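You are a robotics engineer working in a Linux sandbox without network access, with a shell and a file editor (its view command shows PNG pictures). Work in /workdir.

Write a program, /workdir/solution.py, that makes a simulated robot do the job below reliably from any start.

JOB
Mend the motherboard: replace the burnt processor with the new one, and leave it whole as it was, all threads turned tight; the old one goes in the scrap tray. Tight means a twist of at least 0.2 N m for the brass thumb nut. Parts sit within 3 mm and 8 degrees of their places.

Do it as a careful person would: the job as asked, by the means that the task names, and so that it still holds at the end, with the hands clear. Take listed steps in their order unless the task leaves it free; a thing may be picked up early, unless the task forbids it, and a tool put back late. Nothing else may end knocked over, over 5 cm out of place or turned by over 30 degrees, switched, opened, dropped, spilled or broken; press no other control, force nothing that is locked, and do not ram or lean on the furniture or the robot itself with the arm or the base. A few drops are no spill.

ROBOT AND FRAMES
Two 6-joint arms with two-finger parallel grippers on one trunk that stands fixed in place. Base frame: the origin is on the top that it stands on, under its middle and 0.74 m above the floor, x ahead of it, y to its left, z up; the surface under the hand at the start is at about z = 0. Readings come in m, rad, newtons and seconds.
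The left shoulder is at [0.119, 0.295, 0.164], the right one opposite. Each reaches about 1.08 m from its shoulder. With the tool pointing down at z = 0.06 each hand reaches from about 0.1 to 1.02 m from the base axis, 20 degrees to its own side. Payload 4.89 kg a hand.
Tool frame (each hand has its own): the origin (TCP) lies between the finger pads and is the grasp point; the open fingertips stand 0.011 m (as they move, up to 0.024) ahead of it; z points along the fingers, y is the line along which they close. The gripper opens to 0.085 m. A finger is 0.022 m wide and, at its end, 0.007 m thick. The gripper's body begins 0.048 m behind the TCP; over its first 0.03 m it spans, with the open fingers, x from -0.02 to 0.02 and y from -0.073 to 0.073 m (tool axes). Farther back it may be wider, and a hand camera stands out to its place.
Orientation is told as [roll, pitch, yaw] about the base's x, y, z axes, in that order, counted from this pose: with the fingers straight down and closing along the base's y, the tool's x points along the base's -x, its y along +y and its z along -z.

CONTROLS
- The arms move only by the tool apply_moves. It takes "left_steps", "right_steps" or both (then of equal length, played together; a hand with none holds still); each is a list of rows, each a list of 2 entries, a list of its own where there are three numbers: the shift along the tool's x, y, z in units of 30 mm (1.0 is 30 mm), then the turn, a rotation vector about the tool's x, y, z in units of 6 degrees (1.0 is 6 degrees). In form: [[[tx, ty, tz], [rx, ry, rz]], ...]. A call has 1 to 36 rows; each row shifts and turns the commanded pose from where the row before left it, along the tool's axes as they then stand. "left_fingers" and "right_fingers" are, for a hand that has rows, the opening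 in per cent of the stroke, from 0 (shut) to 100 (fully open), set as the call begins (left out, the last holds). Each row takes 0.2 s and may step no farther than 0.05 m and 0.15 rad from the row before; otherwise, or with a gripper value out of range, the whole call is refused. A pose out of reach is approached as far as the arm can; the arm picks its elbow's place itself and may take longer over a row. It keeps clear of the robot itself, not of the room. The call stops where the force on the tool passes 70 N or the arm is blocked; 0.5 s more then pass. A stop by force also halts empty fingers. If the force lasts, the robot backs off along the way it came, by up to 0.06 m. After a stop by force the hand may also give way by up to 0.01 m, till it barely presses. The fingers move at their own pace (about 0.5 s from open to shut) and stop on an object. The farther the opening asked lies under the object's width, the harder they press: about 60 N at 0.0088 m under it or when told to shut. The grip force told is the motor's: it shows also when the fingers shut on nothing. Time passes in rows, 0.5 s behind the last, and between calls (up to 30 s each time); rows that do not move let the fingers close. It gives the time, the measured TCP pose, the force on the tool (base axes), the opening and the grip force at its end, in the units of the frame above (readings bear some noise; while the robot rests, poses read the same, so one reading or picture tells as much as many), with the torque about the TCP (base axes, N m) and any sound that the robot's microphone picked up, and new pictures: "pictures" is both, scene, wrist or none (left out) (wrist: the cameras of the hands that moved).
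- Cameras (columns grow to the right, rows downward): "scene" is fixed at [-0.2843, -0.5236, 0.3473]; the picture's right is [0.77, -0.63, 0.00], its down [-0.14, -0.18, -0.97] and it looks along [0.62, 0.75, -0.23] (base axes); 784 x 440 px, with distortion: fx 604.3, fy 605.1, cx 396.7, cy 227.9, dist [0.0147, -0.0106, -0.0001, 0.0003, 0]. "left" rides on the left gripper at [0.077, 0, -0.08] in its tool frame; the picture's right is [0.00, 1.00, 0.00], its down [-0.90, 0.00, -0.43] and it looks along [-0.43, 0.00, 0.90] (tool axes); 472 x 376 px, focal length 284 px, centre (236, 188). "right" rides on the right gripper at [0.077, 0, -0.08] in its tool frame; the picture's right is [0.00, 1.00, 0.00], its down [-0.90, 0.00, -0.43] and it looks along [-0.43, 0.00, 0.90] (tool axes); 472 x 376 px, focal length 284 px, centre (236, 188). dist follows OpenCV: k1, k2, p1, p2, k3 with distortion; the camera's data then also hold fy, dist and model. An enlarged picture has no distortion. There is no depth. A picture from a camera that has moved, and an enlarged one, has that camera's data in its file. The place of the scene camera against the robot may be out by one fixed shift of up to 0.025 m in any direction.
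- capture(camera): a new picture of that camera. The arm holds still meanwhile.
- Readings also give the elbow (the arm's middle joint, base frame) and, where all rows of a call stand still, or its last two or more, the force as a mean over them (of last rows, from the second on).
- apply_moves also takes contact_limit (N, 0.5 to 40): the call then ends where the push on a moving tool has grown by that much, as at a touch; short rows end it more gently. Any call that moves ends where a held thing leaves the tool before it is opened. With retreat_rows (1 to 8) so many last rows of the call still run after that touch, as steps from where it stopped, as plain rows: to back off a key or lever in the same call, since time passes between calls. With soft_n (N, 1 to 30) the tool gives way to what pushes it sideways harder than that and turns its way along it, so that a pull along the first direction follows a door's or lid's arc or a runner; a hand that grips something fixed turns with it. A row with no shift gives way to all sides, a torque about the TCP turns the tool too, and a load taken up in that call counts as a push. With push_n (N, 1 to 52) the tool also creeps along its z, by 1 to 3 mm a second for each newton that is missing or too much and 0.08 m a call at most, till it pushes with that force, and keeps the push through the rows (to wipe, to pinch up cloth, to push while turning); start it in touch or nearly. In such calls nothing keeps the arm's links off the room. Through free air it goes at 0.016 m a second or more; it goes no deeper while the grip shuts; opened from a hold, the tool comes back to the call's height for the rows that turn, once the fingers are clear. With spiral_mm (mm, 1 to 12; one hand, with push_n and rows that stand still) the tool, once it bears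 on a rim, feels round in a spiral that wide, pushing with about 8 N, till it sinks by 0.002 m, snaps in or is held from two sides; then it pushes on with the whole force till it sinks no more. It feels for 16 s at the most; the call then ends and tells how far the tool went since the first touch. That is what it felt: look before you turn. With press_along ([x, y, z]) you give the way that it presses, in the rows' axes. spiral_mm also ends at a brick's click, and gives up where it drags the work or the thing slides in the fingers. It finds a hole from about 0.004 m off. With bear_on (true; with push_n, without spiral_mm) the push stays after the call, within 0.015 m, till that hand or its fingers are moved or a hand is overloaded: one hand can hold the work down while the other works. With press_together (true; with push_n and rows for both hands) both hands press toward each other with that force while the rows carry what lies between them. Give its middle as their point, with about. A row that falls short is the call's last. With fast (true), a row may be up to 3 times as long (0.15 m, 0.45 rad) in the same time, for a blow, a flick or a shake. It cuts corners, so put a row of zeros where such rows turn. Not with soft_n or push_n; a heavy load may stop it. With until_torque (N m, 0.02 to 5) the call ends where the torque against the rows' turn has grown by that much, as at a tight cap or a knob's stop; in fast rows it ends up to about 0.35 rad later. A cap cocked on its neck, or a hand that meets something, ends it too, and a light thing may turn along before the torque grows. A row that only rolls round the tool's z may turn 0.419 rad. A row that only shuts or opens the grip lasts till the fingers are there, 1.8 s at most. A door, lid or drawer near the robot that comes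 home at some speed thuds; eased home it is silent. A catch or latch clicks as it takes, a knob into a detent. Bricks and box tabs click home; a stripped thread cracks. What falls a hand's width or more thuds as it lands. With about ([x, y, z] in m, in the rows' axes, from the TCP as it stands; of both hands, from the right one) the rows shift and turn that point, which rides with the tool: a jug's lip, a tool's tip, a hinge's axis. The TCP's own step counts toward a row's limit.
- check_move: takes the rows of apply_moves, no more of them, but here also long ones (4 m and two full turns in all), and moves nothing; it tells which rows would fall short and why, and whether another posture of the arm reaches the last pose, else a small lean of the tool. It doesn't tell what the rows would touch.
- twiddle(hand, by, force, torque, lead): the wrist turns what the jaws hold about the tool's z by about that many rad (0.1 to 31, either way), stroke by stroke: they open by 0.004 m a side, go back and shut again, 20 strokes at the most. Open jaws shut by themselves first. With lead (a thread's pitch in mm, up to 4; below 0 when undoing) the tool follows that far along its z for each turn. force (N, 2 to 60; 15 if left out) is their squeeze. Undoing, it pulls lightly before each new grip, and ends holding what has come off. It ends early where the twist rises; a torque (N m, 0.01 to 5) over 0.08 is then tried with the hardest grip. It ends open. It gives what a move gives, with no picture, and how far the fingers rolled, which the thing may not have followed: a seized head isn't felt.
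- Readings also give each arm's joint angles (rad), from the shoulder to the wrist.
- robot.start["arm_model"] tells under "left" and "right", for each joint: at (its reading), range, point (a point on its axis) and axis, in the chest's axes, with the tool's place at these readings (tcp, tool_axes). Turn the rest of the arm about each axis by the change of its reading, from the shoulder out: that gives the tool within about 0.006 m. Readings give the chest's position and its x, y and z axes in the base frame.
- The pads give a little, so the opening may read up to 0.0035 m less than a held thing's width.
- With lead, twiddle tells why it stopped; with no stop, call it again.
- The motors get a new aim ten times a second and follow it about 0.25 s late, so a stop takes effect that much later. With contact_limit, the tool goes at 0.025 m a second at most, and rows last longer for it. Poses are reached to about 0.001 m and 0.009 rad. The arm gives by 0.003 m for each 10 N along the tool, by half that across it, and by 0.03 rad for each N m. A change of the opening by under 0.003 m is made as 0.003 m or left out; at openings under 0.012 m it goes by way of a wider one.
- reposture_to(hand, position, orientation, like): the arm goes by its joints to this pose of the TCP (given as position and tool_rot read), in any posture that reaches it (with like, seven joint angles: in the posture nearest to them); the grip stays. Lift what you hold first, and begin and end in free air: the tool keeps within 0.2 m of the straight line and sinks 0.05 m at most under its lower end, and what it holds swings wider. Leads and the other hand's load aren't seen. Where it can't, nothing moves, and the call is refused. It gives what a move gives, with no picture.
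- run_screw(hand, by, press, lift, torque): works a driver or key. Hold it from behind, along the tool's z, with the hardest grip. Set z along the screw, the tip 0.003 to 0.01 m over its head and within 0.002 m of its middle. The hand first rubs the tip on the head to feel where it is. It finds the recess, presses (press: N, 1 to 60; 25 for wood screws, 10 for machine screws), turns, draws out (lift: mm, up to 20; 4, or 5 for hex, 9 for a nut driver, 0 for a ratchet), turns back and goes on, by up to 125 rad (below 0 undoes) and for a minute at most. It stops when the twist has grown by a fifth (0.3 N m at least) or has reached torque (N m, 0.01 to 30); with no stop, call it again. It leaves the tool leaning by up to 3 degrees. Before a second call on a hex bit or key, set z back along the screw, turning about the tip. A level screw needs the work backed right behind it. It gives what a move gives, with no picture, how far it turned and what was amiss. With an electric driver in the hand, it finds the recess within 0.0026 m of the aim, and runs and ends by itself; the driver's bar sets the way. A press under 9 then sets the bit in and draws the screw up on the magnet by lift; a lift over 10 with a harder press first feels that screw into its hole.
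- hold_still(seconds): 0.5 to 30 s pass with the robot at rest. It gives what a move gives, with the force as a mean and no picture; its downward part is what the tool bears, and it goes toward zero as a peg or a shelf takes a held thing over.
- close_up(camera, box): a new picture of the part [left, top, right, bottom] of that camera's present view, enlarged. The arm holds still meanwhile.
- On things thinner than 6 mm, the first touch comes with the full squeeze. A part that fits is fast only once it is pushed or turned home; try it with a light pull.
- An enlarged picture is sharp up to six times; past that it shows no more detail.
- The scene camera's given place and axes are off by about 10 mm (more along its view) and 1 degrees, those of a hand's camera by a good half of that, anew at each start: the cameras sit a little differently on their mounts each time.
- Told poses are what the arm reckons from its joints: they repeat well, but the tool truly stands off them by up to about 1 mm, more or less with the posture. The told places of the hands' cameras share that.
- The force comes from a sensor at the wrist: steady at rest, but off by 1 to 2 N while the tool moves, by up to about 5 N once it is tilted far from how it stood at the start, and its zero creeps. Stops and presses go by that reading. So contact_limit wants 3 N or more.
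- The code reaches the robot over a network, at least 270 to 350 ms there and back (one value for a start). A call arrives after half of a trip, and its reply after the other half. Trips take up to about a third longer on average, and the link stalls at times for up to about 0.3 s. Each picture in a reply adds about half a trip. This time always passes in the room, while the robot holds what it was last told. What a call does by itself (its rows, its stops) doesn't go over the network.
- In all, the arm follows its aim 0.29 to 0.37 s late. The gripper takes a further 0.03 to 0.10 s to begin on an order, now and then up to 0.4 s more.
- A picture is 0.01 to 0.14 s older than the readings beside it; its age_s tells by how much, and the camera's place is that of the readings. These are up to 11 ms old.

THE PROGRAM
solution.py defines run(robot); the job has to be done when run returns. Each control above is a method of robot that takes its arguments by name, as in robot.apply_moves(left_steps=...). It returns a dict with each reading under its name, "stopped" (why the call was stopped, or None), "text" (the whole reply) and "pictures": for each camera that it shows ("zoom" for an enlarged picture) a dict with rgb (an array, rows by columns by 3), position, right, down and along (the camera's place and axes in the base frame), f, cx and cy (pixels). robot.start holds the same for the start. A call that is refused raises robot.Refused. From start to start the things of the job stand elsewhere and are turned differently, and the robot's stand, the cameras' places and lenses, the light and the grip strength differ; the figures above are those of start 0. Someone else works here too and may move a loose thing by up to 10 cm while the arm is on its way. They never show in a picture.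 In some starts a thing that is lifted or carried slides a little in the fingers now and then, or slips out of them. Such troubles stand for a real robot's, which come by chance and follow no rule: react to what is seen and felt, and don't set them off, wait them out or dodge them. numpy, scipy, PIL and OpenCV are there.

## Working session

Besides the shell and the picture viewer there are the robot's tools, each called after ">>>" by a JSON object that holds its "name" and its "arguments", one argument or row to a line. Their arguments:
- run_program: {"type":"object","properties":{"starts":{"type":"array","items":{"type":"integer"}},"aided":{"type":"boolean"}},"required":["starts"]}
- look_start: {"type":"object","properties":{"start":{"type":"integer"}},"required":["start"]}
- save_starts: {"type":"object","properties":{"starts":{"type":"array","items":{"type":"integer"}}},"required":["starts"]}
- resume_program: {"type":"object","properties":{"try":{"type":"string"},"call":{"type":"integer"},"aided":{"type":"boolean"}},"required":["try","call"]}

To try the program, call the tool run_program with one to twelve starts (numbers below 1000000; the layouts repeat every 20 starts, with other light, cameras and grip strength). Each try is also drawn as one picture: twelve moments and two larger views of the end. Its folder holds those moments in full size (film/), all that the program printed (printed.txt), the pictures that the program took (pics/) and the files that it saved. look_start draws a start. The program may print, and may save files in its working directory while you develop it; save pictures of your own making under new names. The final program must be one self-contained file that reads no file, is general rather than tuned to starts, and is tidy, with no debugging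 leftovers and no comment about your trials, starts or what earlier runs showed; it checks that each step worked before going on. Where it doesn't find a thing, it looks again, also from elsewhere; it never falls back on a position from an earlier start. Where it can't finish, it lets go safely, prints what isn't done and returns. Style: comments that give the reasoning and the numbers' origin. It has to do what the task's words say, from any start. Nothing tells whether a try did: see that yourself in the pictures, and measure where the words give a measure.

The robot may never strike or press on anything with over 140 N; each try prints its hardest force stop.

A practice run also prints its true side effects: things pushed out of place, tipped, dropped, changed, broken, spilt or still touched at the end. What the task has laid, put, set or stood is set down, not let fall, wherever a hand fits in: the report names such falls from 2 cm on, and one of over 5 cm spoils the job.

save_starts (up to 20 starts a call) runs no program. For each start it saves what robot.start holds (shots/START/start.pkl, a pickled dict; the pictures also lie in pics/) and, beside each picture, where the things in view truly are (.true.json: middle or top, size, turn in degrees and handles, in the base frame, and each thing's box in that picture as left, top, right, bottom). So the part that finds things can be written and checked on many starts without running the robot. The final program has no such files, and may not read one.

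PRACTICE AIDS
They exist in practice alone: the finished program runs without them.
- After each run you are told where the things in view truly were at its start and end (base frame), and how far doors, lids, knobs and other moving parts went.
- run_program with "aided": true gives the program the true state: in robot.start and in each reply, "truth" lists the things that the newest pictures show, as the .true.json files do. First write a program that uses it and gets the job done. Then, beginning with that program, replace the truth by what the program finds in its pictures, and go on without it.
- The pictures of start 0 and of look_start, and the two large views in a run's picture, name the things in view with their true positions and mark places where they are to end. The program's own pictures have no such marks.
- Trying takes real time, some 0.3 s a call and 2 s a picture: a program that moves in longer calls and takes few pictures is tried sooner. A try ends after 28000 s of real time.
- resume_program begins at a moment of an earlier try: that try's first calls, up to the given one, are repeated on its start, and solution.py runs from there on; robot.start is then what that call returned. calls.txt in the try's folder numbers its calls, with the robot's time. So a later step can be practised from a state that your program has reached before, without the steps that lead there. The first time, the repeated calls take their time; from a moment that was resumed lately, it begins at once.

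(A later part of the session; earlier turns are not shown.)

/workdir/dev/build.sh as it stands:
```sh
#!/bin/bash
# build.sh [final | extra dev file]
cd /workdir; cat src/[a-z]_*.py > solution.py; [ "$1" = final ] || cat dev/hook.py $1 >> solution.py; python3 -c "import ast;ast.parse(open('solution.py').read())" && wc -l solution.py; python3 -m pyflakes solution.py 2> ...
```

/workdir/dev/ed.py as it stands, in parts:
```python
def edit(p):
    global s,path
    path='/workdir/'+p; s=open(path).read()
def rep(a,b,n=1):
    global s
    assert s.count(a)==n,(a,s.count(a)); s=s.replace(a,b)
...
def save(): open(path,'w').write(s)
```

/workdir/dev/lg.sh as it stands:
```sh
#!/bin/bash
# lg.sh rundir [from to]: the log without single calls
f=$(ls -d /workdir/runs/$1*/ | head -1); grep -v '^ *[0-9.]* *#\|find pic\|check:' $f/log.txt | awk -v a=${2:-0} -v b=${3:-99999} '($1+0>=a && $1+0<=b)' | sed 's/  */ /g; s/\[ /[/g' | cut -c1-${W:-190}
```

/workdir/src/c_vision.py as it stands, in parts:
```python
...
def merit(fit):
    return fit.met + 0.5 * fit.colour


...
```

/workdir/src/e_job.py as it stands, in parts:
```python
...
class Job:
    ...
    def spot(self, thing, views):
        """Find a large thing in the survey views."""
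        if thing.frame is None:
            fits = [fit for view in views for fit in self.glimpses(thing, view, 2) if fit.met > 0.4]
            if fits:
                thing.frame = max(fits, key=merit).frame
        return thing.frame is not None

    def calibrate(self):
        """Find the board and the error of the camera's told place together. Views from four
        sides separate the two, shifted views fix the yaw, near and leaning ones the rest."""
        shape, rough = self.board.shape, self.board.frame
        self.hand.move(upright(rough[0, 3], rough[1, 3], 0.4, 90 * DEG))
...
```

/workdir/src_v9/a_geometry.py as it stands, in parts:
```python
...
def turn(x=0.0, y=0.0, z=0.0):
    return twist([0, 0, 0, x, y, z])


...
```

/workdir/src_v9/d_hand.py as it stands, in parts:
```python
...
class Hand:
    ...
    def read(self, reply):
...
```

```bash
cd /workdir && sed -n 520,1090p src/e_job.py
```

```text
    def pick(self, part):
        """Find a part, stand it upright if it is not, grip it and lift it a little."""
        hand, failed = self.hand, []
        for _ in range(16):
            self.locate(part)
            grasp = self.usual_grasp(part, part.frame, failed) if part.is_upright() else None
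            if grasp is None:
                self.set_right(part, failed)
                continue
            if self.reach_for(grasp):
                if self.note_grip(part):
                    # Slowly: the fan's sleeves let go with a jerk, at up to 40 N.
                    lift = part.entry + 8 * MM if part.is_seated(part.frame) else CARRY_HEIGHT
                    hand.rise(hand.tool[2, 3] + lift, step=5 * MM)
                    return
                self.let_go(grasp.opening)
            failed.append(grasp.tool)
            self.take_stock(part)
            part.doubtful = True
        raise Trouble(f'cannot grip the {part.name}')

    def check_grip(self, part):
        """Look at the held part, which may have slid or swung between the pads.
        Gives its pose, or None if it cannot be made out."""
        def is_credible(fit):
            """Between the pads, unlike the socket below; and not edge-on, which fits any few lines."""
            x, _, z = apply(inv(tool) @ fit.frame, shape.points).T
            return (((np.abs(x) < 12 * MM) & (z < tip_lead(part.width))).any()
                    and unit(apply(inv(fit.frame), view.camera[:3, 3]))[2] > 0.2)

        tool = self.hand.tool
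        expected, axes, shape = tool @ part.grip, tool[:3, :3], part.gripped_shape
        view = self.eye.close(shape, expected, 12 * MM)
        fit = refine([view], shape, expected, axes, HELD)
        others = find_all([view], shape, expected, (15 * MM, 0, 15 * MM), (0, 60 * DEG, 0), 1.5 * MM,
                          SLID, axes, count=8)
        slid = max(filter(is_credible, others), key=merit, default=fit)
        if merit(slid) > merit(fit) + 0.04:
            fit = slid
        if fit.met < 0.5:
            return None
        part.grip = inv(tool) @ fit.frame
        return fit.frame

    def tool_for(self, part, frame):
        """The tool pose that puts the held part at frame."""
        return frame @ inv(part.grip)

    def lower(self, goal):
        """Go down to a pose, or till the load bears. The arm gives 0.3 mm a newton and stops
        0.3 s late, so 2 mm rows overshoot by under 10 N."""
        self.hand.move(shift(z=-1.5 * MM) @ goal, step=2 * MM, contact_limit=5)

    def let_go(self, opening):
        hand = self.hand
        hand.release(opening)
        hand.move(shift(z=0.025) @ hand.tool, step=0.01)

    def set_down(self, part, frame):
        """Carry the held part to a level place and stand it there. False if there is no way."""
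        hand, goal = self.hand, self.tool_for(part, frame)
        if not self.travel(shift(z=CARRY_HEIGHT + 6 * MM) @ goal):
            return False
        self.lower(goal)
        part.frame = shift(*(hand.tool - goal)[:2, 3]) @ frame
        # If it bears early, it has slid or something lies there.
        part.doubtful = hand.tool[2, 3] - goal[2, 3] > 4 * MM - min(part.tips, 0)
        self.let_go(min(hand.gap + 12 * MM, OPEN))
        return True

    def put_away(self, part, rest=None):
        """Stand the held part on the bench. rest is its pose on the bench's origin, if not upright."""
        if rest is None:        # it may have swung farther than the tool can lean everywhere
            lean = np.arctan2(part.grip[0, 2], -part.grip[2, 2])
            lacking = np.clip(lean, -25 * DEG, 25 * DEG) - lean
            rest = lying(part.shape, turn(*lacking * part.grip[1, :3]), np.zeros(3))
        for _ in range(8):
            frame = self.free_place(part, rest)
            done = self.set_down(part, frame)
            if not done or part.doubtful:
                self.bench.bare &= np.linalg.norm(self.bench.cells[:, :2] - frame[:2, 3], axis=1) > 0.04
            if done:
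                return
        raise Trouble(f'no way to put the {part.name} down')

    def free_place(self, part, rest):
        """A pose on the bare bench for the held part, as near as there is room for it and the hand."""
        def radius(thing):
            return max(thing.shape.radius, thing.opening / 2 + 0.02)

        def away(place):
            return np.linalg.norm(bench.cells[:, :2] - place[:2], axis=1)

        hand, idle, bench = self.hand, self.idle_hand, self.bench
        taken = np.any([bench.under(thing.shape, thing.frame, 0.015)
                        for thing in (self.board, self.tray, self.pad)], axis=0)
        # The robot keeps its hand some way off the other arm's shoulder.
        spare = [bench.distance_from(taken) - radius(part), bench.clearance - ROOM,
                 away(idle.base + idle.wrist_offset * idle.elbow_axis(idle.tool)[:2]) - 0.22]
        spare += [away(other.middle()) - radius(part) - radius(other) - 0.01
                  for other in self.parts if other is not part]
        # On a crowded bench a tighter place has to do: a centimetre less counts as 0.5 m of way.
        cost = away(hand.tool[:3, 3]) - 50 * np.minimum(spare, 0).sum(0)
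        usable = bench.bare & self.within_reach(bench.cells) & (np.min(spare, axis=0) > -0.05)
        relief, skin = self.relief(12 * MM), np.r_[hand_skin(OPEN), self.skin()]
        unturned = yaw_of(hand.tool @ DOWN) - yaw_of(self.tool_for(part, rest) @ DOWN)
        while usable.any():
            place = bench.cells[np.argmin(np.where(usable, cost, np.inf))]
            for yaw in (0, 45, -45, 90, -90, 135, -135, 180):
                frame = shift(*place) @ turn(z=unturned + yaw * DEG) @ rest
                tool = self.tool_for(part, frame)
                if (relief.is_clear(apply(tool, skin), 10 * MM)
                        and self.intrusions(tool, skin).max() < -0.01 and self.can_reach(tool)):
                    return frame
            usable &= away(place) > 0.03
        raise Trouble(f'no room to put the {part.name} down')

    def persist(self, part, attempt):
        """Repeat an attempt with a part till it has worked; a dropped part is picked up again."""
        for _ in range(8):
            try:
                if attempt():
                    return
            except Dropped:
                print(f'The {part.name} has slipped out of the fingers.')
                part.frame, part.doubtful = self.hand.tool @ part.grip, True
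                self.hand.rise(self.hand.tool[2, 3] + 0.05)
        raise Trouble(f'the {part.name} does not get to its place')

    # ------------------------------------------------------------------------ things lying askew

    def take_stock(self, part):
        """Look at the loose things round a part that gives trouble. It may have pushed them aside,
        or lie on one that somebody has moved here from up to 0.1 m off."""
        for other in (self.tray, *(other for other in self.parts if not other.is_seated(other.frame))):
            gap = np.linalg.norm(other.middle() - part.middle()) - other.shape.radius - part.shape.radius
            if other is not part and gap < 0.11 and not other.doubtful:
                with suppress(Trouble):     # it may be hidden under the part
                    self.locate(other)

    def odd_grasps(self, part):
        """Every grasp of the part as it lies that is clear of its surroundings, with its drawbacks."""
        outside = apply(part.frame, part.shape.skin)
        pinches = [(apply(part.frame, middle), part.frame[:3, :3] @ line, width, 2 * MM, 0)
                   for middle, line, width in part.shape.pinches]
        if part in (self.old, self.new) and distance(part.frame, part.seat) < 12 * MM:
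            # Turned between the socket's guides, it is taken by the corners that stick out.
            x, _, z = apply(inv(part.seat), outside).T
            middle = apply(part.seat, [(x.max() + x.min()) / 2, 0, z.mean()])
            pinches.append((middle, part.seat[:3, 0], np.ptp(x), 0, 4))
        for middle, line, width, margin, drawback in pinches:
            if abs(line[2]) > 0.6:
                continue
            relief, opening = self.relief(margin, part), min(width + 12 * MM, OPEN)
            skin, fingers = np.r_[hand_skin(opening), hand_skin(width)], finger_solids(opening)
            down = line[2] * line - Z
            down /= np.linalg.norm(down)
            for across, lean, aside in product((line, -line), LEANS, span(9 * MM, 4.5 * MM)):
                base = pose(np.array([np.cross(across, down), across, down]).T, middle) @ turn(y=lean)
                for depth in np.array([10, 7, 4, 2, 0]) * MM:      # of the fingertips past the middle
                    tool = base @ shift(aside, 0, depth - tip_lead(width))
                    points, held = apply(tool, skin), apply(inv(tool), outside)
                    # The part must keep off the palm and lie nowhere in the open fingers' way down.
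                    if (relief.clearance(points) > 0.8 * MM and self.bench.is_free(points)
                            and ((held[:, 2] > -42 * MM) | (held[:, 0] < -45 * MM)).all()
                            and not blocked(held, down @ tool[:3, :3], fingers).any()):
                        yield (Grasp(tool, width, opening),
                               drawback + lean ** 2 + 2 * abs(line[2]) + 30 * abs(aside) - 80 * depth)

    def rests(self, part, grasp):
        """The ways to stand a part so gripped on the bench, turned about the closing line:
        (how far from upright that leaves it, the tool's lean, its pose on the bench's origin)."""
        grip, skin = inv(grasp.tool) @ part.frame, hand_skin(grasp.width)
        for down, rank in part.shape.downs:
            x, y, z = grip[:3, :3] @ down
            if abs(y) > 0.3:
                continue
            wanted = np.arctan2(-x, z)
            lean = np.clip(wanted, LEANS[0], LEANS[-1])
            if abs(wanted - lean) > (part.shape.tipping if rank == 0 else 0):
                continue
            tool = DOWN @ turn(y=lean)
            tool = shift(z=-apply(tool @ grip, part.shape.skin)[:, 2].min()) @ tool
            drop = max(2 * MM - apply(tool, skin)[:, 2].min(), 0)       # so that the hand clears the bench
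            if drop < (3 if rank or wanted != lean else 6) * MM:        # flat on its foot it lands safely
                rest = shift(z=drop) @ tool @ grip
                yield rank + 0.5 * (wanted != lean), lean, shift(*-apply(rest, part.shape.middle)[:2]) @ rest

    def set_right(self, part, failed):
        """Move a part that lies askew or hemmed in to a free place, as upright as one grasp
        allows. The tool can lean by little more than a right angle in all, so a part that is
        upside down is stood on its side first."""
        hand, tried = self.hand, list(failed)
        self.take_stock(part)
        on_edge = part is self.bar and abs(part.frame[2, 0]) > 0.98 and part.middle()[2] < 9 * MM
        if on_edge and self.topple(part):
            return
        plans = [(10 * rank + cost + lean ** 2, grasp, rest) for grasp, cost in self.odd_grasps(part)
                 for rank, lean, rest in self.rests(part, grasp)]
        for _, grasp, rest in sorted(plans, key=lambda plan: plan[0]):
            if is_new(grasp.tool, tried):
                if self.can_reach(grasp.tool):
                    break
                tried.append(grasp.tool)
        else:
            return self.drag_out(part, failed)
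        if self.reach_for(grasp):
            part.grip, hand.load = inv(grasp.tool) @ part.frame, part
            hand.rise(hand.tool[2, 3] + CARRY_HEIGHT, step=5 * MM)
            self.put_away(part, rest)
        else:
            failed.append(grasp.tool)
        part.doubtful = True

    def stroke(self, part, aside, pull, yaws):
        """Rest the shut fingertips on a part's top, that far from its middle, and draw them along.
        False if they cannot get there."""
        hand, middle, skin = self.hand, part.middle() + aside, hand_skin(0)
        top, relief = apply(part.frame, part.shape.skin)[:, 2].max(), self.relief(2 * MM, part)
        for lean, yaw in product((0, -20, 20), yaws):
            tool = upright(*middle, yaw) @ turn(y=lean * DEG) @ shift(z=-tip_lead(0))
            tool = shift(z=top - apply(tool, skin)[:, 2].min()) @ tool
            points = swept(apply(tool, skin), pull)
            if not (relief.clearance(points) > -2 * MM and self.bench.is_free(points)
                    and self.can_reach(tool) and self.travel(shift(z=0.035) @ tool, gap=0)):
                continue
            self.lower(shift(z=middle[2] - top) @ tool)
            on_top = hand.tool[2, 3] < tool[2, 3] + 3 * MM
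            if on_top:      # the push takes about a second to build up
                hand.follow([hand.tool] * 5 + hand.line(shift(*pull) @ hand.tool, 2 * MM), push_n=5)
                part.frame, part.doubtful = shift(*pull) @ part.frame, True
            hand.rise(hand.tool[2, 3] + 0.04)
            if on_top:
                return True
        return False

    def topple(self, bar):
        """Tip the bar off its narrow side, if there is room. Pushed, it only slides; so the fingers
        press on the last 2.5 mm of its top and draw that away. Their edge is 11 mm from the TCP."""
        ground = apply(bar.frame, bar.shape.middle + lattice([0], span(0.06, 0.01), span(0.04, 0.005)))
        if self.relief(3 * MM, bar).under(ground).any():
            return False
        yaw = np.arctan2(bar.frame[1, 2], bar.frame[0, 2])
        return any(self.stroke(bar, 13.5 * MM * way, 12 * MM * way, (yaw, yaw + np.pi))
                   for way in np.outer((1, -1), (np.cos(yaw), np.sin(yaw), 0)))

    def drag_out(self, part, failed):
        """Draw a part that the fingers cannot get round towards open ground, by a way not yet tried."""
        wide, narrow = (self.relief(margin, part) for margin in (14 * MM, -2 * MM))
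        outside = apply(part.frame, part.shape.skin)

        def crowding(pull):
            return (wide.under(outside + pull).mean() + 0.1 * np.linalg.norm(pull)
                    + max(-narrow.clearance(swept(outside, pull)), 0)
                    + 0.3 * max(ROOM - self.bench.room(part.middle() + pull), 0)
                    + (not is_new(shift(*part.middle() + pull), failed)))

        pulls = [np.r_[pull, 0] for reach in (0.015, 0.03) for pull in circle(reach, count=16)]
        for pull in sorted(pulls, key=crowding)[:6]:
            failed.append(shift(*part.middle() + pull))
            for aside in (0, 7 * MM * unit(pull)):      # beside a wall the fingers cannot get to its middle
                if self.stroke(part, aside, pull, np.array(ANY_YAW) * DEG):
                    return
        raise Trouble(f'cannot reach the {part.name}')

    # ------------------------------------------------------------------------ taking apart

    def take_off(self, part):
        def attempt():
            if part in self.nuts and part.doubtful:     # it may have slid back onto its stud
                self.locate(part)
            if part in self.nuts and part.is_seated(part.frame):
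                self.unscrew(part)
            else:
                self.pick(part)
            self.put_away(part)
            self.locate(part)
            return part.is_upright() and part.frame[2, 3] < 2 * MM

        self.persist(part, attempt)

    def over_nut(self, nut, height):
        """The tool, turned as it is now, at the grip of a nut that is so high over its seat."""
        x, y, z = nut.seat[:3, 3]
        return upright(x, y, z + height + nut.tips + tip_lead(nut.width), yaw_of(self.hand.tool @ DOWN))

    def reach_round(self, nut, height):
        """Bring the open fingers down round a nut on its stud."""
        hand = self.hand
        x, y = nut.seat[:2, 3]
        if not (self.travel(upright(x, y, 0.14, 90 * DEG), nut.opening)
                and hand.move(self.over_nut(nut, height + 0.02))
                and hand.move(self.over_nut(nut, height), step=5 * MM, contact_limit=5)):
            raise Trouble(f'something is in the way of the {nut.name}')

    def turn_wrist(self, nut, height, wrist):
        """Let go of a nut and turn the wrist to that angle."""
        hand = self.hand
        if hand.asked != nut.opening:
            hand.release(nut.opening)
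        hand.roll(wrist - hand.wrist)
        if np.linalg.norm((hand.tool - self.over_nut(nut, height))[:3, 3]) > 0.8 * MM:
            hand.move(self.over_nut(nut, height))

    def regrip(self, nut, height, wrist, squeeze):
        """Grip a nut anew with the wrist at that angle. Gives the force reading of the free hand."""
        self.turn_wrist(nut, height, wrist)
        free = self.hand.force[2]
        if not self.close_on(nut.width, squeeze):
            raise Trouble(f'the {nut.name} is not on its stud')
        return free

    def nut_height(self, nut, guess):
        """How high a nut on its stud is over its seat, or None if it cannot be made out."""
        frame = shift(z=guess) @ nut.seat
        view = self.eye.close(nut.shape, frame, 6 * MM)
        spread = np.array([0.15 * MM, 0.15 * MM, 5 * MM, 0.3 * DEG, 0.3 * DEG, 0.1 * DEG])
        fit = find([view], nut.shape, frame, (0, 0, 8 * MM), (0, 0, 0), 0.5 * MM, spread)
        return fit.frame[2, 3] - nut.seat[2, 3] - nut.height_error if fit.met > 0.4 else None

    def unscrew(self, nut):
        """Turn a nut up in strokes of the wrist's whole range till it can be lifted off."""
        hand, height = self.hand, nut.frame[2, 3] - nut.seat[2, 3]
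        self.reach_round(nut, height)
        if height == 0:
            self.turn_wrist(nut, 0, WRIST_RANGE)
            if hand.wrist < WRIST_RANGE - 0.1:      # the camera has come near the other arm
                nut.wrist_end = hand.wrist - 0.2
                self.turn_wrist(nut, 0, nut.wrist_end)
            nut.height_error = np.clip(self.nut_height(nut, 0) or 0, -1.2 * MM, 1.2 * MM)
        stroke = nut.wrist_end + WRIST_RANGE
        climb = stroke / (2 * np.pi) * PITCH
        for k in range(round(2 * THREAD / climb)):
            free = self.regrip(nut, height, nut.wrist_end, LIGHT_GRIP if k else HARD_GRIP)
            hand.roll(-stroke, -climb)
            height = min(height + climb, THREAD + 0.5 * MM)
            if height < THREAD - 0.5 * MM:
                continue
            # A nut that the thread still holds pulls back with about 7 N when raised by 3 mm.
            hand.play([[[0, 0, -0.1], [0, 0, 0]], STILL, STILL])
            if hand.force[2] > free - 3.5:
                break
            hand.move(self.over_nut(nut, height))
        else:
            raise Trouble(f'the {nut.name} does not come off')
        hand.move(self.over_nut(nut, height))
        self.regrip(nut, THREAD, hand.wrist_at(upright(*hand.tool[:3, 3], 90 * DEG)), HARD_GRIP)
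        nut.frame = shift(z=THREAD) @ nut.seat
        if not self.note_grip(nut):
            raise Trouble(f'cannot make out the {nut.name}')
        hand.move(self.over_nut(nut, nut.entry + 5 * MM), step=5 * MM)

    def places_in_tray(self):
        """Poses for the burnt processor in the tray, the middle first. Off the middle the fingers
        (41 mm to either side at the rim's height) still clear the walls, 62 and 52 mm out."""
        for lean, (along_grip, across), quarter in product(
                (0, 12, -12, 20, -20), [(0, 0), *product((-1, 1), repeat=2)], range(4)):
            inner = (62, 52) if quarter % 2 == 0 else (52, 62)
            yield (self.tray.frame @ turn(z=quarter * np.pi / 2)
                   @ shift(along_grip * (inner[0] - 44) * MM, across * (inner[1] - 28) * MM,
                           (4 + 20 * np.sin(abs(lean) * DEG)) * MM) @ turn(x=lean * DEG))

    def over_tray(self):
        """Carry the burnt processor over the tray, which may be moved meanwhile. Gives its place,
        or None if there is no way with this grasp."""
        hand, tray = self.hand, self.tray
        relief = self.relief(6 * MM, tray)
        for _ in range(4):
            for frame in self.places_in_tray():
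                tool = self.tool_for(self.old, frame)
                if (abs(hand.wrist_at(tool) - hand.wrist) < 2.4
                        and relief.is_clear(apply(tool, self.skin()), 3 * MM) and self.can_reach(tool)
                        and self.travel(shift(z=26 * MM + CARRY_HEIGHT) @ tool)):       # over the rim
                    break
            else:
                return None
            before = tray.frame
            if not self.see(tray, before):
                self.locate(tray)
            elif distance(before, tray.frame) < 4 * MM:
                return frame
        return None

    def is_scrapped(self):
        self.locate(self.tray)
        self.locate(self.old)
        x, y, z = apply(inv(self.tray.frame), self.old.middle())
        return abs(x) < 50 * MM and abs(y) < 40 * MM and z < 15 * MM

    def scrap(self):
        old = self.old

        def attempt():
            self.locate(self.tray)
            self.pick(old)
            frame = self.over_tray()
            if frame is None or not self.set_down(old, frame):
                self.put_away(old)
                return False
            old.frame = shift(*old.frame[:2, 3], 4 * MM) @ turn(z=yaw_of(old.frame))     # on its floor
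            return self.is_scrapped()

        self.persist(old, attempt)

    def check_scrap(self):
        if not self.is_scrapped():
            self.scrap()

    # ------------------------------------------------------------------------ putting together

    def offer(self, part, target):
        """Bring the held part into its guides or onto its studs. True once it is down at target."""
        hand = self.hand
        clear = part.entry - (target[2, 3] - part.seat[2, 3]) + 2 * MM
        rim = 9 * MM if part is self.fan else part.slack        # the fan's sleeves grip before it is down
        if not self.travel(shift(z=clear + 8 * MM) @ self.tool_for(part, target)):
            return False
        for _ in range(3):
            now = self.check_grip(part)
            if now is None or tilt_of(now) > 7 * DEG:       # it has swung: better gripped anew
                return False
            goal = self.tool_for(part, target)
            hand.move(shift(z=clear) @ goal, step=5 * MM, contact_limit=8)
            hand.settle(shift(z=clear) @ goal)
            hand.snapped = False
            self.lower(goal)
            now = self.check_grip(part)
            if now is not None and now[2, 3] - target[2, 3] > rim:
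                hand.play([STILL] * 2, push_n=6, spiral_mm=4)       # it bears on a rim: feel round
                now = self.check_grip(part)
            if part is self.fan and now is not None and distance(now, target) < 2.5 * MM:
                now = self.push_home(part)
            # One camera tells a part that has slid to about 3 mm along its line of sight.
            if now is not None and np.linalg.norm((now - target)[:3, 3]) < 3.5 * MM:
                return True
            hand.rise(goal[2, 3] + clear + 8 * MM, step=5 * MM)
        return False

    def push_home(self, part):
        """A push fit takes up to 45 N. It goes home by only 1.2 mm, so the ear tells it best."""
        for force in (25, 40, 52):
            if not self.hand.snapped:
                self.hand.play([STILL] * 8, push_n=force)
        return self.check_grip(part)

    def misfit(self, part):
        """How far any corner of a part is over or under its seat, seen from two sides."""
        shape = part.shape
        views = self.views_round(apply(part.seat, shape.middle), shape.radius, 2)
        fit = find(views, shape, part.seat, [2 * MM] * 3, [3 * DEG] * 3, 1 * MM, LOOSE, count=2)
        if fit.met < 0.45 or distance(fit.frame, part.seat) > 2.5 * MM:
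            part.doubtful = True
            return np.inf
        part.frame = fit.frame
        return np.abs(apply(fit.frame, shape.corners()) - apply(part.seat, shape.corners()))[:, 2].max()

    def put_on(self, part):
        # What still measures high when it has been seated anew is likely the camera's error.
        tolerances = (part.slack + extra * MM for extra in chain([0.2, 0.6], repeat(1.5)))

        def attempt():
            self.pick(part)
            # A nut slides down the stud as far as the thread's start.
            target = shift(z=THREAD * (part in self.nuts)) @ part.seat
            if not self.offer(part, target):
                self.put_away(part)
                return False
            part.frame = target
            if part in self.nuts:
                self.hand.release(part.opening)
                return True
            self.let_go(part.opening)
            return self.misfit(part) < next(tolerances)

        self.persist(part, attempt)

    def screw_on(self, nut):
        """Run a nut down to just over the bar. The bar rocks on the heat sink's edge, so a nut
        that goes lower than its seat lifts the other end six times as much."""
        hand, height = self.hand, THREAD
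        self.put_on(nut)
        for _ in range(20):
            if height < SNUG + 0.1 * MM:
                break
            stroke = min(nut.wrist_end + WRIST_RANGE, (height - SNUG) / PITCH * 2 * np.pi)
            drop = stroke / (2 * np.pi) * PITCH
            # Every stroke ends at the wrist angle from which the seated nut was measured.
            self.regrip(nut, height, nut.wrist_end - stroke, LIGHT_GRIP)
            hand.play([[[0, 0, 1 * MM / 0.03], [0, 0, 0]]])         # 3 N, so that the thread catches
            if hand.roll(stroke, drop, until_torque=0.15):
                height -= drop
            elif height > THREAD - 2 * MM:      # it has caught askew: back, and once more
                hand.roll(-WRIST_RANGE - hand.wrist, -PITCH)
            else:
                break
            self.turn_wrist(nut, height, nut.wrist_end)
            seen = self.nut_height(nut, height)
            if seen is not None:    # good to 0.3 mm; the turns tell more once the thread has caught
                height += (seen - height) * (0.4 if abs(seen - height) < 0.6 * MM else 1)
        else:
            raise Trouble(f'the {nut.name} does not run down its thread')
        nut.frame = shift(z=height) @ nut.seat
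        hand.release(nut.opening)
        hand.rise(0.14)

    def twist_tight(self, nut):
        """Turn a nut till it takes the torque. Gives its height over the seat."""
        hand, height = self.hand, nut.frame[2, 3] - nut.seat[2, 3]
        self.reach_round(nut, height)
        hand.settle(self.over_nut(nut, height))
        for _ in range(4):
            hand.read(self.robot.twiddle(hand=hand.side, by=2 * np.pi, force=30, torque=TIGHT,
                                         lead=PITCH / MM))
            if 'torque asked for' in hand.reply['text']:
                break
        else:
            raise Trouble(f'the {nut.name} does not come tight')
        hand.release(nut.opening)
        self.turn_wrist(nut, 0, nut.wrist_end)
        height = self.nut_height(nut, 0) or 0
        nut.frame = shift(z=height) @ nut.seat
        hand.rise(0.14)
        return height

    def tighten(self):
        """Each nut loads the other through the bar, so the one tightened first is gone over again.
        A nut that ends high would keep the fan from going home: then the other is backed off."""
        first, second = self.nuts
        for _ in range(3):
            if self.twist_tight(second) < 1.5 * MM:
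                self.twist_tight(first)
                self.twist_tight(second)
                return
            self.reach_round(first, 0)
            self.regrip(first, 0, first.wrist_end, HARD_GRIP)
            self.hand.roll(-np.pi, -PITCH / 2)
            self.hand.release(first.opening)
        raise Trouble('the clamp bar does not come down level')

    def withdraw(self):
        """Put down what is held, right where it is if need be, and take the hand away."""
        hand = self.hand
        if hand.load:
            with suppress(Trouble, Dropped):
                self.put_away(hand.load)
        if hand.load:
            with suppress(Dropped):
                self.lower(shift(z=-hand.tool[2, 3]) @ hand.tool)
            self.let_go(min(hand.gap + 12 * MM, OPEN))
        hand.rise(0.2)
        hand.rise(0.32, gap=OPEN)


def run(robot):
    job = Job(robot)
    steps = job.steps()
    try:
        while steps:
            _, function, *arguments = steps[0]
            function(*arguments)
            steps.pop(0)
        print('The motherboard is mended.')
    except (Trouble, robot.Refused) as reason:
        print(f'Stopped: {reason}. Not done: ' + '; '.join(step[0] for step in steps) + '.')
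    job.withdraw()
```

```bash
cd /workdir && cat src/c_vision.py
```

```text
# ---------------------------------------------------------------------------- seeing

def ramp(value, zero, one):
    return np.clip((value - zero) / (one - zero), 0, 1)


def chroma(rgb):
    """log(red / green) and log(green / blue), which shade and exposure hardly change."""
    logs = np.log(rgb + 4)
    return logs[..., :2] - logs[..., 1:]


BLUE_MAT = np.array([-0.22, -0.14])     # the bench's chroma under the usual light


class View:
    """A picture of the wrist camera with everything needed to measure in it."""

    def __init__(self, picture, tool, gap, mount_error, bench_chroma):
        self.rgb = cv2.GaussianBlur(np.asarray(picture['rgb'], np.float32), (0, 0), 0.7)
        axes = np.array([picture['right'], picture['down'], picture['along']]).T
        self.told = pose(Rotation.from_matrix(axes).as_matrix(), picture['position'])
        self.camera = self.told @ mount_error
        self.focal = picture['f']
        self.centre = np.array([picture['cx'], picture['cy']]) - 0.5     # to array indices
        self.size = np.array(self.rgb.shape[1::-1])
        self.tool, self.gap, self.bench_chroma = tool, gap, bench_chroma

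    def project(self, points):
        """Pixels of points in the camera's frame."""
        return points[..., :2] / np.maximum(points[..., 2:], 1e-3) * self.focal + self.centre

    def pixels(self, points):
        """Pixels of points in the base frame."""
        return self.project(apply(inv(self.camera), points))

    def scale(self, frame):
        """Pixels to the metre at a thing's distance."""
        return self.focal / max((inv(self.camera) @ frame)[2, 3], 0.05)

    def shows(self, points):
        """Which points in the base frame lie in the picture and clear of the fingers."""
        pixels, to_tool = self.pixels(points), inv(self.tool)
        inside = ((pixels > 3) & (pixels < self.size - 4)).all(1)
        inside[inside] = ~blocked(apply(to_tool, points[inside]),
                                  apply(to_tool, self.camera[:3, 3]), finger_solids(self.gap))
        return inside

    @lru_cache(3)       # a fit uses three views at most
    def colours(self):
        """How much each pixel has of each of COLOURS, from 0 to 1. The limits lie midway
        between the chromas and brightnesses of the things themselves. A colour cast shifts
        all chromas alike, so the bench serves as the white balance."""
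        both, level = chroma(self.rgb), self.rgb.max(2)
        red, yellow = np.moveaxis(both - np.clip(self.bench_chroma - BLUE_MAT, -0.18, 0.18), 2, 0)
        plain = ramp(np.hypot(red - 0.04, yellow - 0.06), 0.28, 0.16)
        brass = ramp(red, -0.25, -0.1) * ramp(red, 0.9, 0.65) * ramp(yellow, 0.3, 0.6)
        glare = ramp(self.rgb[..., 1], 225, 245)        # a lamp's image in metal has no colour
        maps = dict(
            bench=ramp(np.linalg.norm(both - self.bench_chroma, axis=2), 0.2, 0.11),
            green=ramp(np.minimum(-red, yellow), 0.08, 0.2),
            red=ramp(red, 0.5, 0.75),
            pink=ramp(red, 0.15, 0.27) * ramp(red, 0.75, 0.6) * ramp(yellow, 0.25, 0.12),
            gold=np.maximum(brass, 0.5 * glare),
            brown=ramp(red, 0, 0.15) * ramp(red, 0.9, 0.65) * ramp(yellow, 0.15, 0.35),
            olive=ramp(np.hypot(red + 0.04, yellow - 0.22), 0.17, 0.1),
            grey=plain,
            light=plain * ramp(level, 60, 95),
            dark=plain * ramp(level, 100, 70))
        return np.stack([maps[name] for name in COLOURS], -1).astype(np.float32)

    @lru_cache(12)      # three views at four blurs
    def evidence(self, blur):
        """Layers for the search, from -100 to 100: each colour, then the local edge direction as
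        the cosine and sine of twice its angle. All are zero (no evidence) where the fingers are."""
        gx, gy = (cv2.Sobel(self.rgb, -1, *order) / 4 for order in ((1, 0), (0, 1)))
        xx, yy, xy = (gx * gx).sum(2), (gy * gy).sum(2), (gx * gy).sum(2)
        direction = np.stack([xx - yy, 2 * xy], -1) / (xx + yy + 150)[..., None]
        layers = np.concatenate([2 * self.colours() - 1, direction], -1) * self.clear_of_fingers[..., None]
        layers = np.round(100 * cv2.GaussianBlur(layers, (0, 0), blur)).astype(np.int8)
        return np.pad(layers, ((1, 1), (1, 1), (0, 0)))

    @cached_property
    def clear_of_fingers(self):
        columns, rows = (np.arange(2, size, 4) for size in self.size)
        rays = (lattice(rows, columns)[:, ::-1] - self.centre) / self.focal
        to_tool = inv(self.tool) @ self.camera
        far = apply(to_tool, np.c_[rays, np.ones(len(rays))])
        clear = ~blocked(far, to_tool[:3, 3], finger_solids(self.gap))
        clear = clear.reshape(len(rows), len(columns)).astype(np.float32)
        return cv2.resize(clear, tuple(map(int, self.size)))

    def outline(self, shape, frame, clip=True):
        """Which edge points of a shape the camera can see, their pixels and edge normals."""
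        eye = apply(inv(frame), self.camera[:3, 3])
        seen = ~blocked(shape.points - shape.moved, eye, shape.solids)
        if clip:
            seen &= self.shows(apply(frame, shape.points))
        points = shape.points[seen]
        pixels = self.pixels(apply(frame, points))
        ahead = self.pixels(apply(frame, points + 0.1 * MM * shape.directions[seen])) - pixels
        ahead /= np.linalg.norm(ahead, axis=1)[:, None] + 1e-12
        return seen, pixels, ahead[:, ::-1] * [1, -1]

    def match(self, shape, frame, shifts, step):
        """How well the picture agrees with the shape at frame + each shift: colour, edges."""
        layers = self.evidence(max(round(0.8 * step * self.scale(frame)), 1) / 2)     # blurred by 0.4 steps
        to_camera = inv(self.camera)
        moved = (to_camera[:3, :3] @ shifts.T).astype(np.float32)[..., None]
        samples = 120 if len(shifts) < 5000 else 40

        def cells(points):
            """Where the layers of each point's pixel begin, for each shift."""
            x, y, z = apply(to_camera @ frame, points).T.astype(np.float32)[:, None] + moved
            scale = np.float32(self.focal) / np.maximum(z, 1e-3)
            column, row = (np.clip(value * scale + float(centre + 1.5), 0, int(size + 1)).astype(np.int32)
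                           for value, centre, size in zip((x, y), self.centre, self.size))
            return (row * layers.shape[1] + column) * layers.shape[2]

        # A spot beside the thing says nothing if the thing itself is before or behind it.
        # Nor does one on a steep face, which mirrors the bench.
        eye, beside = apply(inv(frame), self.camera[:3, 3]), ~shape.facing.any(1)
        counts = beside | (shape.facing @ frame[2, :3] > 0.4)
        spots = shape.spots[counts]
        hidden = blocked(spots + beside[counts, None] * (spots - eye), eye, shape.solids)
        weights = shape.weights[counts] * ~hidden
        weights[weights < 0] *= min(weights[weights > 0].sum(), 1)      # it takes the colour to be it
        colour = layers.take(cells(spots) + shape.colours[counts]) @ weights / (np.abs(weights).sum() + 1e-6)

        seen, _, normals = self.outline(shape, frame, clip=False)
        worth = np.cumsum(shape.worth[seen])
        keep = np.searchsorted(worth, (np.arange(samples) + 0.5) / samples * worth[-1])
        index, (x, y) = cells(shape.points[seen][keep]) + len(COLOURS), normals[keep].T
        edges = layers.take(index) @ (x * x - y * y) + layers.take(index + 1) @ (2 * x * y)
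        return colour / 100, edges / samples / 100

    def snap(self, pixels, normals, reach):
        """Offset along each normal to the nearest strong edge, and a weight from 0 to 1."""
        steps = span(np.ceil(reach) + 1.5, 0.5)
        profile = 0
        for aside in (-1.5, 0, 1.5):        # three lines side by side average out the grain
            start = pixels + aside * normals[:, ::-1] * [1, -1]
            line = (start[:, None] + steps[:, None] * normals[:, None]).astype(np.float32)
            profile = profile + cv2.remap(self.rgb, line, None, cv2.INTER_CUBIC,
                                          borderMode=cv2.BORDER_REPLICATE) / 3
        slope = np.linalg.norm(profile[:, 2:] - profile[:, :-2], axis=2)
        before, here, after, steps = slope[:, :-2], slope[:, 1:-1], slope[:, 2:], steps[2:-2]
        merit = here / (here + 12) * np.exp(-0.5 * (steps / (0.6 * reach)) ** 2)
        merit *= (here >= before) & (here > after)
        best = np.arange(len(pixels)), merit.argmax(1)
        before, here, after = before[best], here[best], after[best]
        vertex = 0.25 * (before - after) / np.minimum(before - 2 * here + after, -1e-6)
        weights = (merit[best] > 0) * here ** 2 / (here ** 2 + 36)
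        return steps[best[1]] + np.clip(vertex, -0.25, 0.25), weights


Fit = namedtuple('Fit', 'frame colour met')     # met: the share of the edges that are there


def merit(fit):
    return fit.met + 0.5 * fit.colour


def search(views, shape, guess, axes, reach, swing, step, count=1, tint=1.0):
    """Try the shape on a grid of poses round the guess: shifted within reach along the axes and
    turned within swing about them. Gives the count best poses that are not each other's
    neighbours. tint is how much the colours count beside the edges."""
    shifts = lattice(*(span(r, step) for r in reach)) @ axes.T
    pivot = pose(axes, apply(guess, shape.middle))
    pitch = 1.5 * step / shape.radius           # moves the shape's rim by little more than a step
    found = []
    for angles in lattice(*(span(s, min(s, pitch)) if s else [0] for s in swing)):
        frame = pivot @ turn(*angles) @ inv(pivot) @ guess
        colour, edges = np.mean([view.match(shape, frame, shifts, step) for view in views], axis=0)
        total = tint * colour + edges
        for _ in range(count):
            k = total.argmax()
            found.append((total[k], shift(*shifts[k]) @ frame))
            total[np.linalg.norm(shifts - shifts[k], axis=1) < 2.5 * step] = -np.inf
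    best, corners = [], shape.corners()
    for _, frame in sorted(found, key=lambda item: -item[0]):
        if len(best) < count and all(np.abs(apply(frame, corners) - apply(other, corners)).max()
                                     > 2.5 * step for other in best):
            best.append(frame)
    return best


def refine(views, shape, guess, axes, spread):
    """Pull the shape's edges onto those of the pictures (Gauss-Newton, outliers weighed down).
    spread says how far it may be expected to shift along the axes and to turn about them."""
    pivot = pose(axes, apply(guess, shape.middle))
    rest = inv(pivot) @ guess
    x, met = np.zeros(6), 0.0
    for reach in np.array([1.5, 1.2, 1.0, 0.8, 0.6, 0.5, 0.4, 0.4]) * MM:
        frame = pivot @ twist(x) @ rest
        normal, right, hits, worth = np.diag(1 / spread ** 2), -x / spread ** 2, 0.0, 0.0
        for view in views:
            seen, pixels, normals = view.outline(shape, frame)
            if seen.sum() < 8:
                continue
            scale = view.scale(frame)
            within = max(1.5, reach * scale)
            offsets, weights = view.snap(pixels, normals, within)
            error = 0.3 + 0.1 * MM * scale          # of an edge in the picture and in the model
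            weights *= shape.worth[seen]
            hits += weights @ (1 / (1 + (offsets / (2.5 * error)) ** 4))
            worth += shape.worth[seen].sum()
            # Neighbouring points err alike, so a whole shape counts as 40 independent ones.
            weights *= 40 / error ** 2 / (1 + (offsets / (0.35 * within)) ** 2)
            slopes = np.array([
                ((view.pixels(apply(pivot @ twist(x + nudge) @ rest, shape.points[seen])) - pixels)
                 * normals).sum(1) / 1e-6 for nudge in 1e-6 * np.eye(6)])
            normal += (slopes * weights) @ slopes.T
            right += (slopes * weights) @ offsets
        x = x + np.linalg.solve(normal, right)
        met = hits / max(worth, 0.2 * len(views))   # a scrap of the shape is no proof
    frame = pivot @ twist(x) @ rest
    colour = np.mean([view.match(shape, frame, np.zeros((1, 3)), 0)[0] for view in views])
    return Fit(frame, colour, met)


def find_all(views, shape, guess, reach, swing, step, spread, axes=np.eye(3), count=4, tint=1.0):
    """Search from coarse to fine and refine the best few poses."""
    fits = []
    for frame in search(views, shape, guess, axes, reach, swing, step, count, tint):
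        fine = step
        while fine > 0.8 * MM:
            near, turned = np.minimum(reach, 1.4 * fine), np.minimum(swing, 1.5 * fine / shape.radius)
            fine /= 3
            for about_one_axis in np.diag(turned)[turned > 0] if turned.any() else [turned]:
                frame = search(views, shape, frame, axes, near, about_one_axis, fine, 1, tint)[0]
        fits.append(refine(views, shape, frame, axes, spread))
    return fits


def find(*arguments, **options):
    return max(find_all(*arguments, **options), key=merit)


def lying(shape, way_up, place):
    """The shape's pose, that way up, with its middle over a place and its lowest point at it."""
    x, y, _ = apply(way_up, shape.middle)
    return shift(*place - np.array([x, y, apply(way_up, shape.corners())[:, 2].min()])) @ way_up


def find_anyhow(views, shape, period, place):
    """The fits near a place of a thing that may be any way up and may lean on something.
    Most things come to rest level, so such fits get a small bonus."""
    def near(frame, tilt, spread):
        """A face that catches the lamp loses its colour, so here the edges count for more."""
        return find_all(views, shape, frame, [2 * step] * 3, (tilt, tilt, 2 * step / shape.radius), step,
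                        spread, count=2, tint=0.3)

    step, reach, fits = shape.radius / 16 + 2 * MM, 0.024, []
    place = np.r_[place[:2], max(place[2], reach - 2 * MM)]     # nothing lies under the bench's top
    for way_up in shape.ways_up:
        swing = period / 2 if abs(way_up[2, 2]) > 0.5 else np.pi
        for frame in search(views, shape, lying(shape, way_up, place), np.eye(3), [reach] * 3,
                            (0, 0, swing), step, count=2):
            fits += near(frame, 36 * DEG, LOOSE)
            fits += [fit._replace(met=fit.met + 0.04) for fit in near(frame, 0, LEVEL)]
    # A thing that leans far lies between the ways up, so the best fit is tried tipped to all sides.
    best = max(fits, key=merit).frame
    pivot = shift(*apply(best, shape.middle))
    for tip in circle(22 * DEG, count=6):
        fits += find_all(views, shape, pivot @ turn(*tip) @ inv(pivot) @ best, [4 * MM] * 3, (0, 0, 0),
                         2 * MM, LOOSE, count=1, tint=0.3)
    return fits


def as_seen(view, shape, frame):
    """The shape with its edges moved to where this picture has them, its pose being known.
    Fitted to a later picture from the same side, it is free of the model's small errors."""
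    seen, pixels, normals = view.outline(shape, frame)
    offsets, weights = view.snap(pixels, normals, max(1.5, 0.7 * MM * view.scale(frame)))
    to_camera = inv(view.camera) @ frame
    points = apply(to_camera, shape.points[seen])
    points[:, :2] += normals * (offsets * (weights > 0.5) * points[:, 2] / view.focal)[:, None]
    learnt = copy(shape)
    learnt.moved = np.zeros_like(shape.points)
    learnt.moved[seen] = apply(inv(to_camera), points) - shape.points[seen]
    learnt.points = shape.points + learnt.moved
    return learnt


# How free a thing is, as three shifts and three turns. RESTING: on a top of known height. LEVEL: on
# any top. In the tool's axes (y between the pads), GRIPPED: still resting; HELD: as it was last
# seen; SLID: anywhere between the pads. LOOSE: anyhow.
RESTING = np.array([5 * MM, 5 * MM, 0.2 * MM, 0.15 * DEG, 0.15 * DEG, 5 * DEG])
LEVEL = np.array([5 * MM, 5 * MM, 5 * MM, 0.15 * DEG, 0.15 * DEG, 5 * DEG])
GRIPPED = np.array([5 * MM, 0.3 * MM, 0.2 * MM, 0.15 * DEG, 0.15 * DEG, 1 * DEG])
HELD = np.array([0.3 * MM, 0.3 * MM, 0.3 * MM, 0.4 * DEG, 0.5 * DEG, 1 * DEG])
SLID = np.array([5 * MM, 0.5 * MM, 5 * MM, 0.4 * DEG, 5 * DEG, 1 * DEG])
LOOSE = np.array([5 * MM, 5 * MM, 5 * MM, 5 * DEG, 5 * DEG, 5 * DEG])
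```

```bash
cd /workdir && cat dev/ed.py && python3 - <<'E'
exec(open('dev/ed.py').read())
edit('src/e_job.py')
rep("""        frame = max(fits, key=merit).frame
        if not thing.period:    # a round thing's x is free: take the level one
            frame = frame @ turn(z=np.arctan2(-frame[2, 0], frame[2, 1]))
""","""        frame = max(fits, key=merit).frame
        if thing in self.nuts:
            # An upright nut fits better that way up by 0.19 or more, but an overturned one may do so
            # by 0.07. A round thing's x is free: take the level one.
            frame = max(fits, key=lambda fit: merit(fit) + 0.12 * (fit.frame[2, 2] < -0.7)).frame
            frame = frame @ turn(z=np.arctan2(-frame[2, 0], frame[2, 1]))
""")
save()
E
dev/build.sh; timeout 550 python3 dev/mock.py 4 2>&1 | tail -5; cat dev/cases.txt | tail -8; cat dev/auto.py
```

```text
def edit(p):
    global s,path
    path='/workdir/'+p; s=open(path).read()
def rep(a,b,n=1):
    global s
    assert s.count(a)==n,(a,s.count(a)); s=s.replace(a,b)
def between(a,b,new):
    global s
    i=s.index(a); j=s.index(b,i); s=s[:i]+new+s[j:]
def save(): open(path,'w').write(s)
2207 solution.py
764 The motherboard is mended.
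767 done 767.6000000000171
[('049_start427',588,1,{'nut0':(199,-45,20,0)},'first thumb nut'),
('049_start439',544,1,{'nut0':(326,-378,0,0)},'clamp bar'),
('049_start421',252,1,{'nut0':(271,-141,0,0),'bar':(150,-122,0,0)},'clamp bar'),
('049_start420',379,1,{},'second thumb nut')]
# resume any logged run at a call: finds the run and call by the hand's position, rebuilds the Job, goes on for STEPS steps
exec(open('/workdir/dev/restore.py').read())
import re as _re
def _dev(robot):
    p = np.array(robot.start['right_position']) * 1e3
    for run_, call, steps_, over_, lost_ in eval(open('/workdir/dev/cases.txt').read()):
        lines = open('/workdir/runs/%s/log.txt' % run_).read().split('\n')
        k = next(i for i, l in enumerate(lines) if ' #%d ' % call in l)
        q = np.array(_re.findall(r'\[([^\]]*)\]', lines[k])[0].split(), float)
        if np.abs(p - q).max() < 0.6: break
    else: raise SystemExit('no case')
    names = {'fan': 'fan', 'first thumb nut': 'nut0', 'second thumb nut': 'nut1', 'clamp bar': 'bar', 'heat sink': 'sink', 'burnt processor': 'old', 'new processor': 'new', 'scrap tray': 'tray'}
    frames, step, lost = {}, None, None
    for l in lines[:k + 1]:
        m = _re.search(r'SIGHT (.*) True \[([^\]]*)\]\[([^\]]*)\]', l) or _re.search(r'DROP (.*) \[([^\]]*)\]\[([^\]]*)\]', l)
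        if m: frames[names[m[1]]] = (*map(float, m[2].split()), float(m[3].split()[2]))
        m = _re.search(r'The (.*) has slipped', l)
        if m: lost = m[1]
        m = _re.search(r'MISFIT ([a-z ]*) \d', l) or _re.search(r'NUT()xx', l)
        if m: frames.pop(names[m[1]], None)
        m = _re.search(r'\d (TAKE_OFF|SCRAP|PUT_ON|SCREW_ON|TIGHTEN) ?(.*)', l)
        if m and not (m[1] == 'PUT_ON' and 'nut' in m[2]): step, lost = (m[1].lower(), m[2].strip()), None
    st = int(run_.split('start')[1]) % 20; frames.update(over_); lost = lost_ or lost
    frames.setdefault('tray', (800, 800, 0, 0)); frames['pad'] = (800, 800, 0, 0)
    job = _restore(robot, run_, frames)
    views = []
    for f in sorted((f for f in _glob.glob('/workdir/runs/%s/pics/*right.png' % run_) if '/000_' not in f), key=lambda f: int(f.split('/')[-1].split('_')[0]))[:3]:
        c = _json.load(open(f.replace('.png', '.json'))); c['rgb'] = cv2.imread(f)[..., ::-1]
        v = View(c, np.eye(4), OPEN, job.eye.mount_error, job.eye.bench_chroma); v.tool = v.told @ inv(job.eye.mount); views.append(v)
    for th in (job.pad, job.tray):
        if th.frame[0, 3] > .7: th.frame = None; job.spot(th, views)
    if 'new' not in frames and step[0] in ('take_off', 'scrap'): job.new.frame = job.pad.frame @ shift(z=.016)
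    job.bench.finish((job.board, job.tray, job.pad))
    np.savez('cal.npz', e=job.eye.mount_error, b=job.board.frame, c=job.eye.bench_chroma)
    for part in job.parts:
        if part.name == lost: part.doubtful = True
    steps = job.steps()
    i = next(i for i, s in enumerate(steps) if s[1].__name__ in (step[0], 'g') and {'take_off': 'taken off', 'scrap': 'laid in', 'put_on': ' on', 'screw_on': 'screwed', 'tighten': 'tight'}[step[0]] in s[0] and step[1] in s[0] and not (step[0] == 'put_on' and 'off' in s[0]))
    _say('RESUME', run_, call, steps[i][0], lost, {n: np.round(f) for n, f in frames.items()})
    try:
        for _, f, *a in steps[i:i + steps_]: f(*a)
        print('steps done')
    except Trouble as e: print(e)
    job.withdraw()
```

```bash
cd /workdir && dev/build.sh dev/auto.py
```

```text
2251 solution.py
```

>>> {"name": "resume_program", "arguments": {
  "try": "049_start427",
  "call": 588,
  "aided": true
}}

```text
start 427: the program ran to its end; ended at 1268 s after 109 calls; force stops 0; side effects: none; picture: runs/055_start427/film.png
truly, at the start (base frame, m): heat sink middle [0.165, -0.05, 0.044], turned -90.0 degrees; clamp bar middle [0.165, -0.05, 0.06], turned -90.0 degrees; brass thumb nut middle [0.165, 0.0, 0.073], turned -90.0 degrees; brass thumb nut middle [0.165, -0.1, 0.073], turned -90.0 degrees; cooling fan middle [0.165, -0.05, 0.083], turned -90.0 degrees; cooler leaflet middle [0.405, 0.067, 0.133], turned -82.0 degrees; scrap tray middle [0.25, -0.32, 0.013], turned -90.0 degrees
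truly, at the end (base frame, m): 
0 Looking for the first thumb nut.
1068 Looking for the first thumb nut.
1114 Looking for the first thumb nut.
1174 Looking for the first thumb nut.
1230 Looking for the first thumb nut.
1255 cannot reach the first thumb nut
```

```bash
cd /workdir && W=170 dev/lg.sh "055*427" | head -70
```

```text
 0.0 /workdir/runs/055_start427 None
 0.0 RESUME 049_start427 588 the first thumb nut screwed on first thumb nut {'fan': array([366., -271., -0., 1.]), 'nut0': array([199, -45, 20, 0]), 'nut1': array([480., 
 0.0 SCREW_ON first thumb nut
 0.0 PUT_ON first thumb nut
 0.0 PICK first thumb nut
 0.0 LOCATE first thumb nut
 0.0 PRINT Looking for the first thumb nut.
1022.7 SUSPECTS pic 4 [[196, -47, 25]] T [480 -261 8] y61.0 t0 [199 -45 28] y138.0 t168
1044.0 INSPECT first thumb nut True at [196. -47. 25.] pic 16 best mid [198.9 -44.5 28.4] tilt 169 col 0.71 met 0.71 t 7 took mid [199. -44. 28.] tilt 169 T [480 -261 8] 
1044.0 SET_RIGHT first thumb nut
1044.0 TAKE_STOCK first thumb nut
1044.0 DRAG_OUT first thumb nut
1068.2 LOCATE first thumb nut
1068.2 PRINT Looking for the first thumb nut.
1072.0 SUSPECTS pic 26 [[204, -48, 25]] T [480 -261 8] y61.0 t0 [205 -48 29] y138.0 t163
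1093.4 INSPECT first thumb nut True at [204. -48. 25.] pic 38 best mid [206.7 -47.8 24.5] tilt 16 col 0.85 met 0.76 t 7 took mid [207. -48. 24.] tilt 16 T [480 -261 8] y6
1093.4 SET_RIGHT first thumb nut
1093.4 TAKE_STOCK first thumb nut
1114.2 LOCATE first thumb nut
1114.2 PRINT Looking for the first thumb nut.
1120.0 SUSPECTS pic 50 [[196, -44, 0]] T [480 -261 8] y61.0 t0 [198 -49 28] y153.0 t169
1141.6 INSPECT first thumb nut True at [196. -44. 0.] pic 62 best mid [198.8 -47.6 23.5] tilt 12 col 0.66 met 0.67 t 7 took mid [199. -48. 23.] tilt 12 T [480 -261 8] y61
1141.6 SET_RIGHT first thumb nut
1141.6 TAKE_STOCK first thumb nut
1141.6 DRAG_OUT first thumb nut
1174.4 LOCATE first thumb nut
1174.4 PRINT Looking for the first thumb nut.
1182.9 SUSPECTS pic 73 [[199, -55, 25]] T [480 -261 8] y61.0 t0 [199 -54 26] y146.0 t180
1204.3 INSPECT first thumb nut True at [199. -55. 25.] pic 85 best mid [199.3 -53.1 26.2] tilt 180 col 0.75 met 0.69 t 7 took mid [199. -53. 26.] tilt 180 T [480 -261 8] 
1204.3 SET_RIGHT first thumb nut
1204.3 TAKE_STOCK first thumb nut
1204.3 DRAG_OUT first thumb nut
1230.2 LOCATE first thumb nut
1230.2 PRINT Looking for the first thumb nut.
1234.0 SUSPECTS pic 95 [[199, -46, 0]] T 
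1255.7 INSPECT first thumb nut True at [199. -46. -0.] pic 107 best mid [199.2 -50.2 26.1] tilt 180 col 0.74 met 0.68 t 7 took mid [199. -50. 26.] tilt 180 T 
1255.7 SET_RIGHT first thumb nut
1255.7 TAKE_STOCK first thumb nut
1255.7 DRAG_OUT first thumb nut
1255.7 PRINT cannot reach the first thumb nut
1255.7 WITHDRAW 
```

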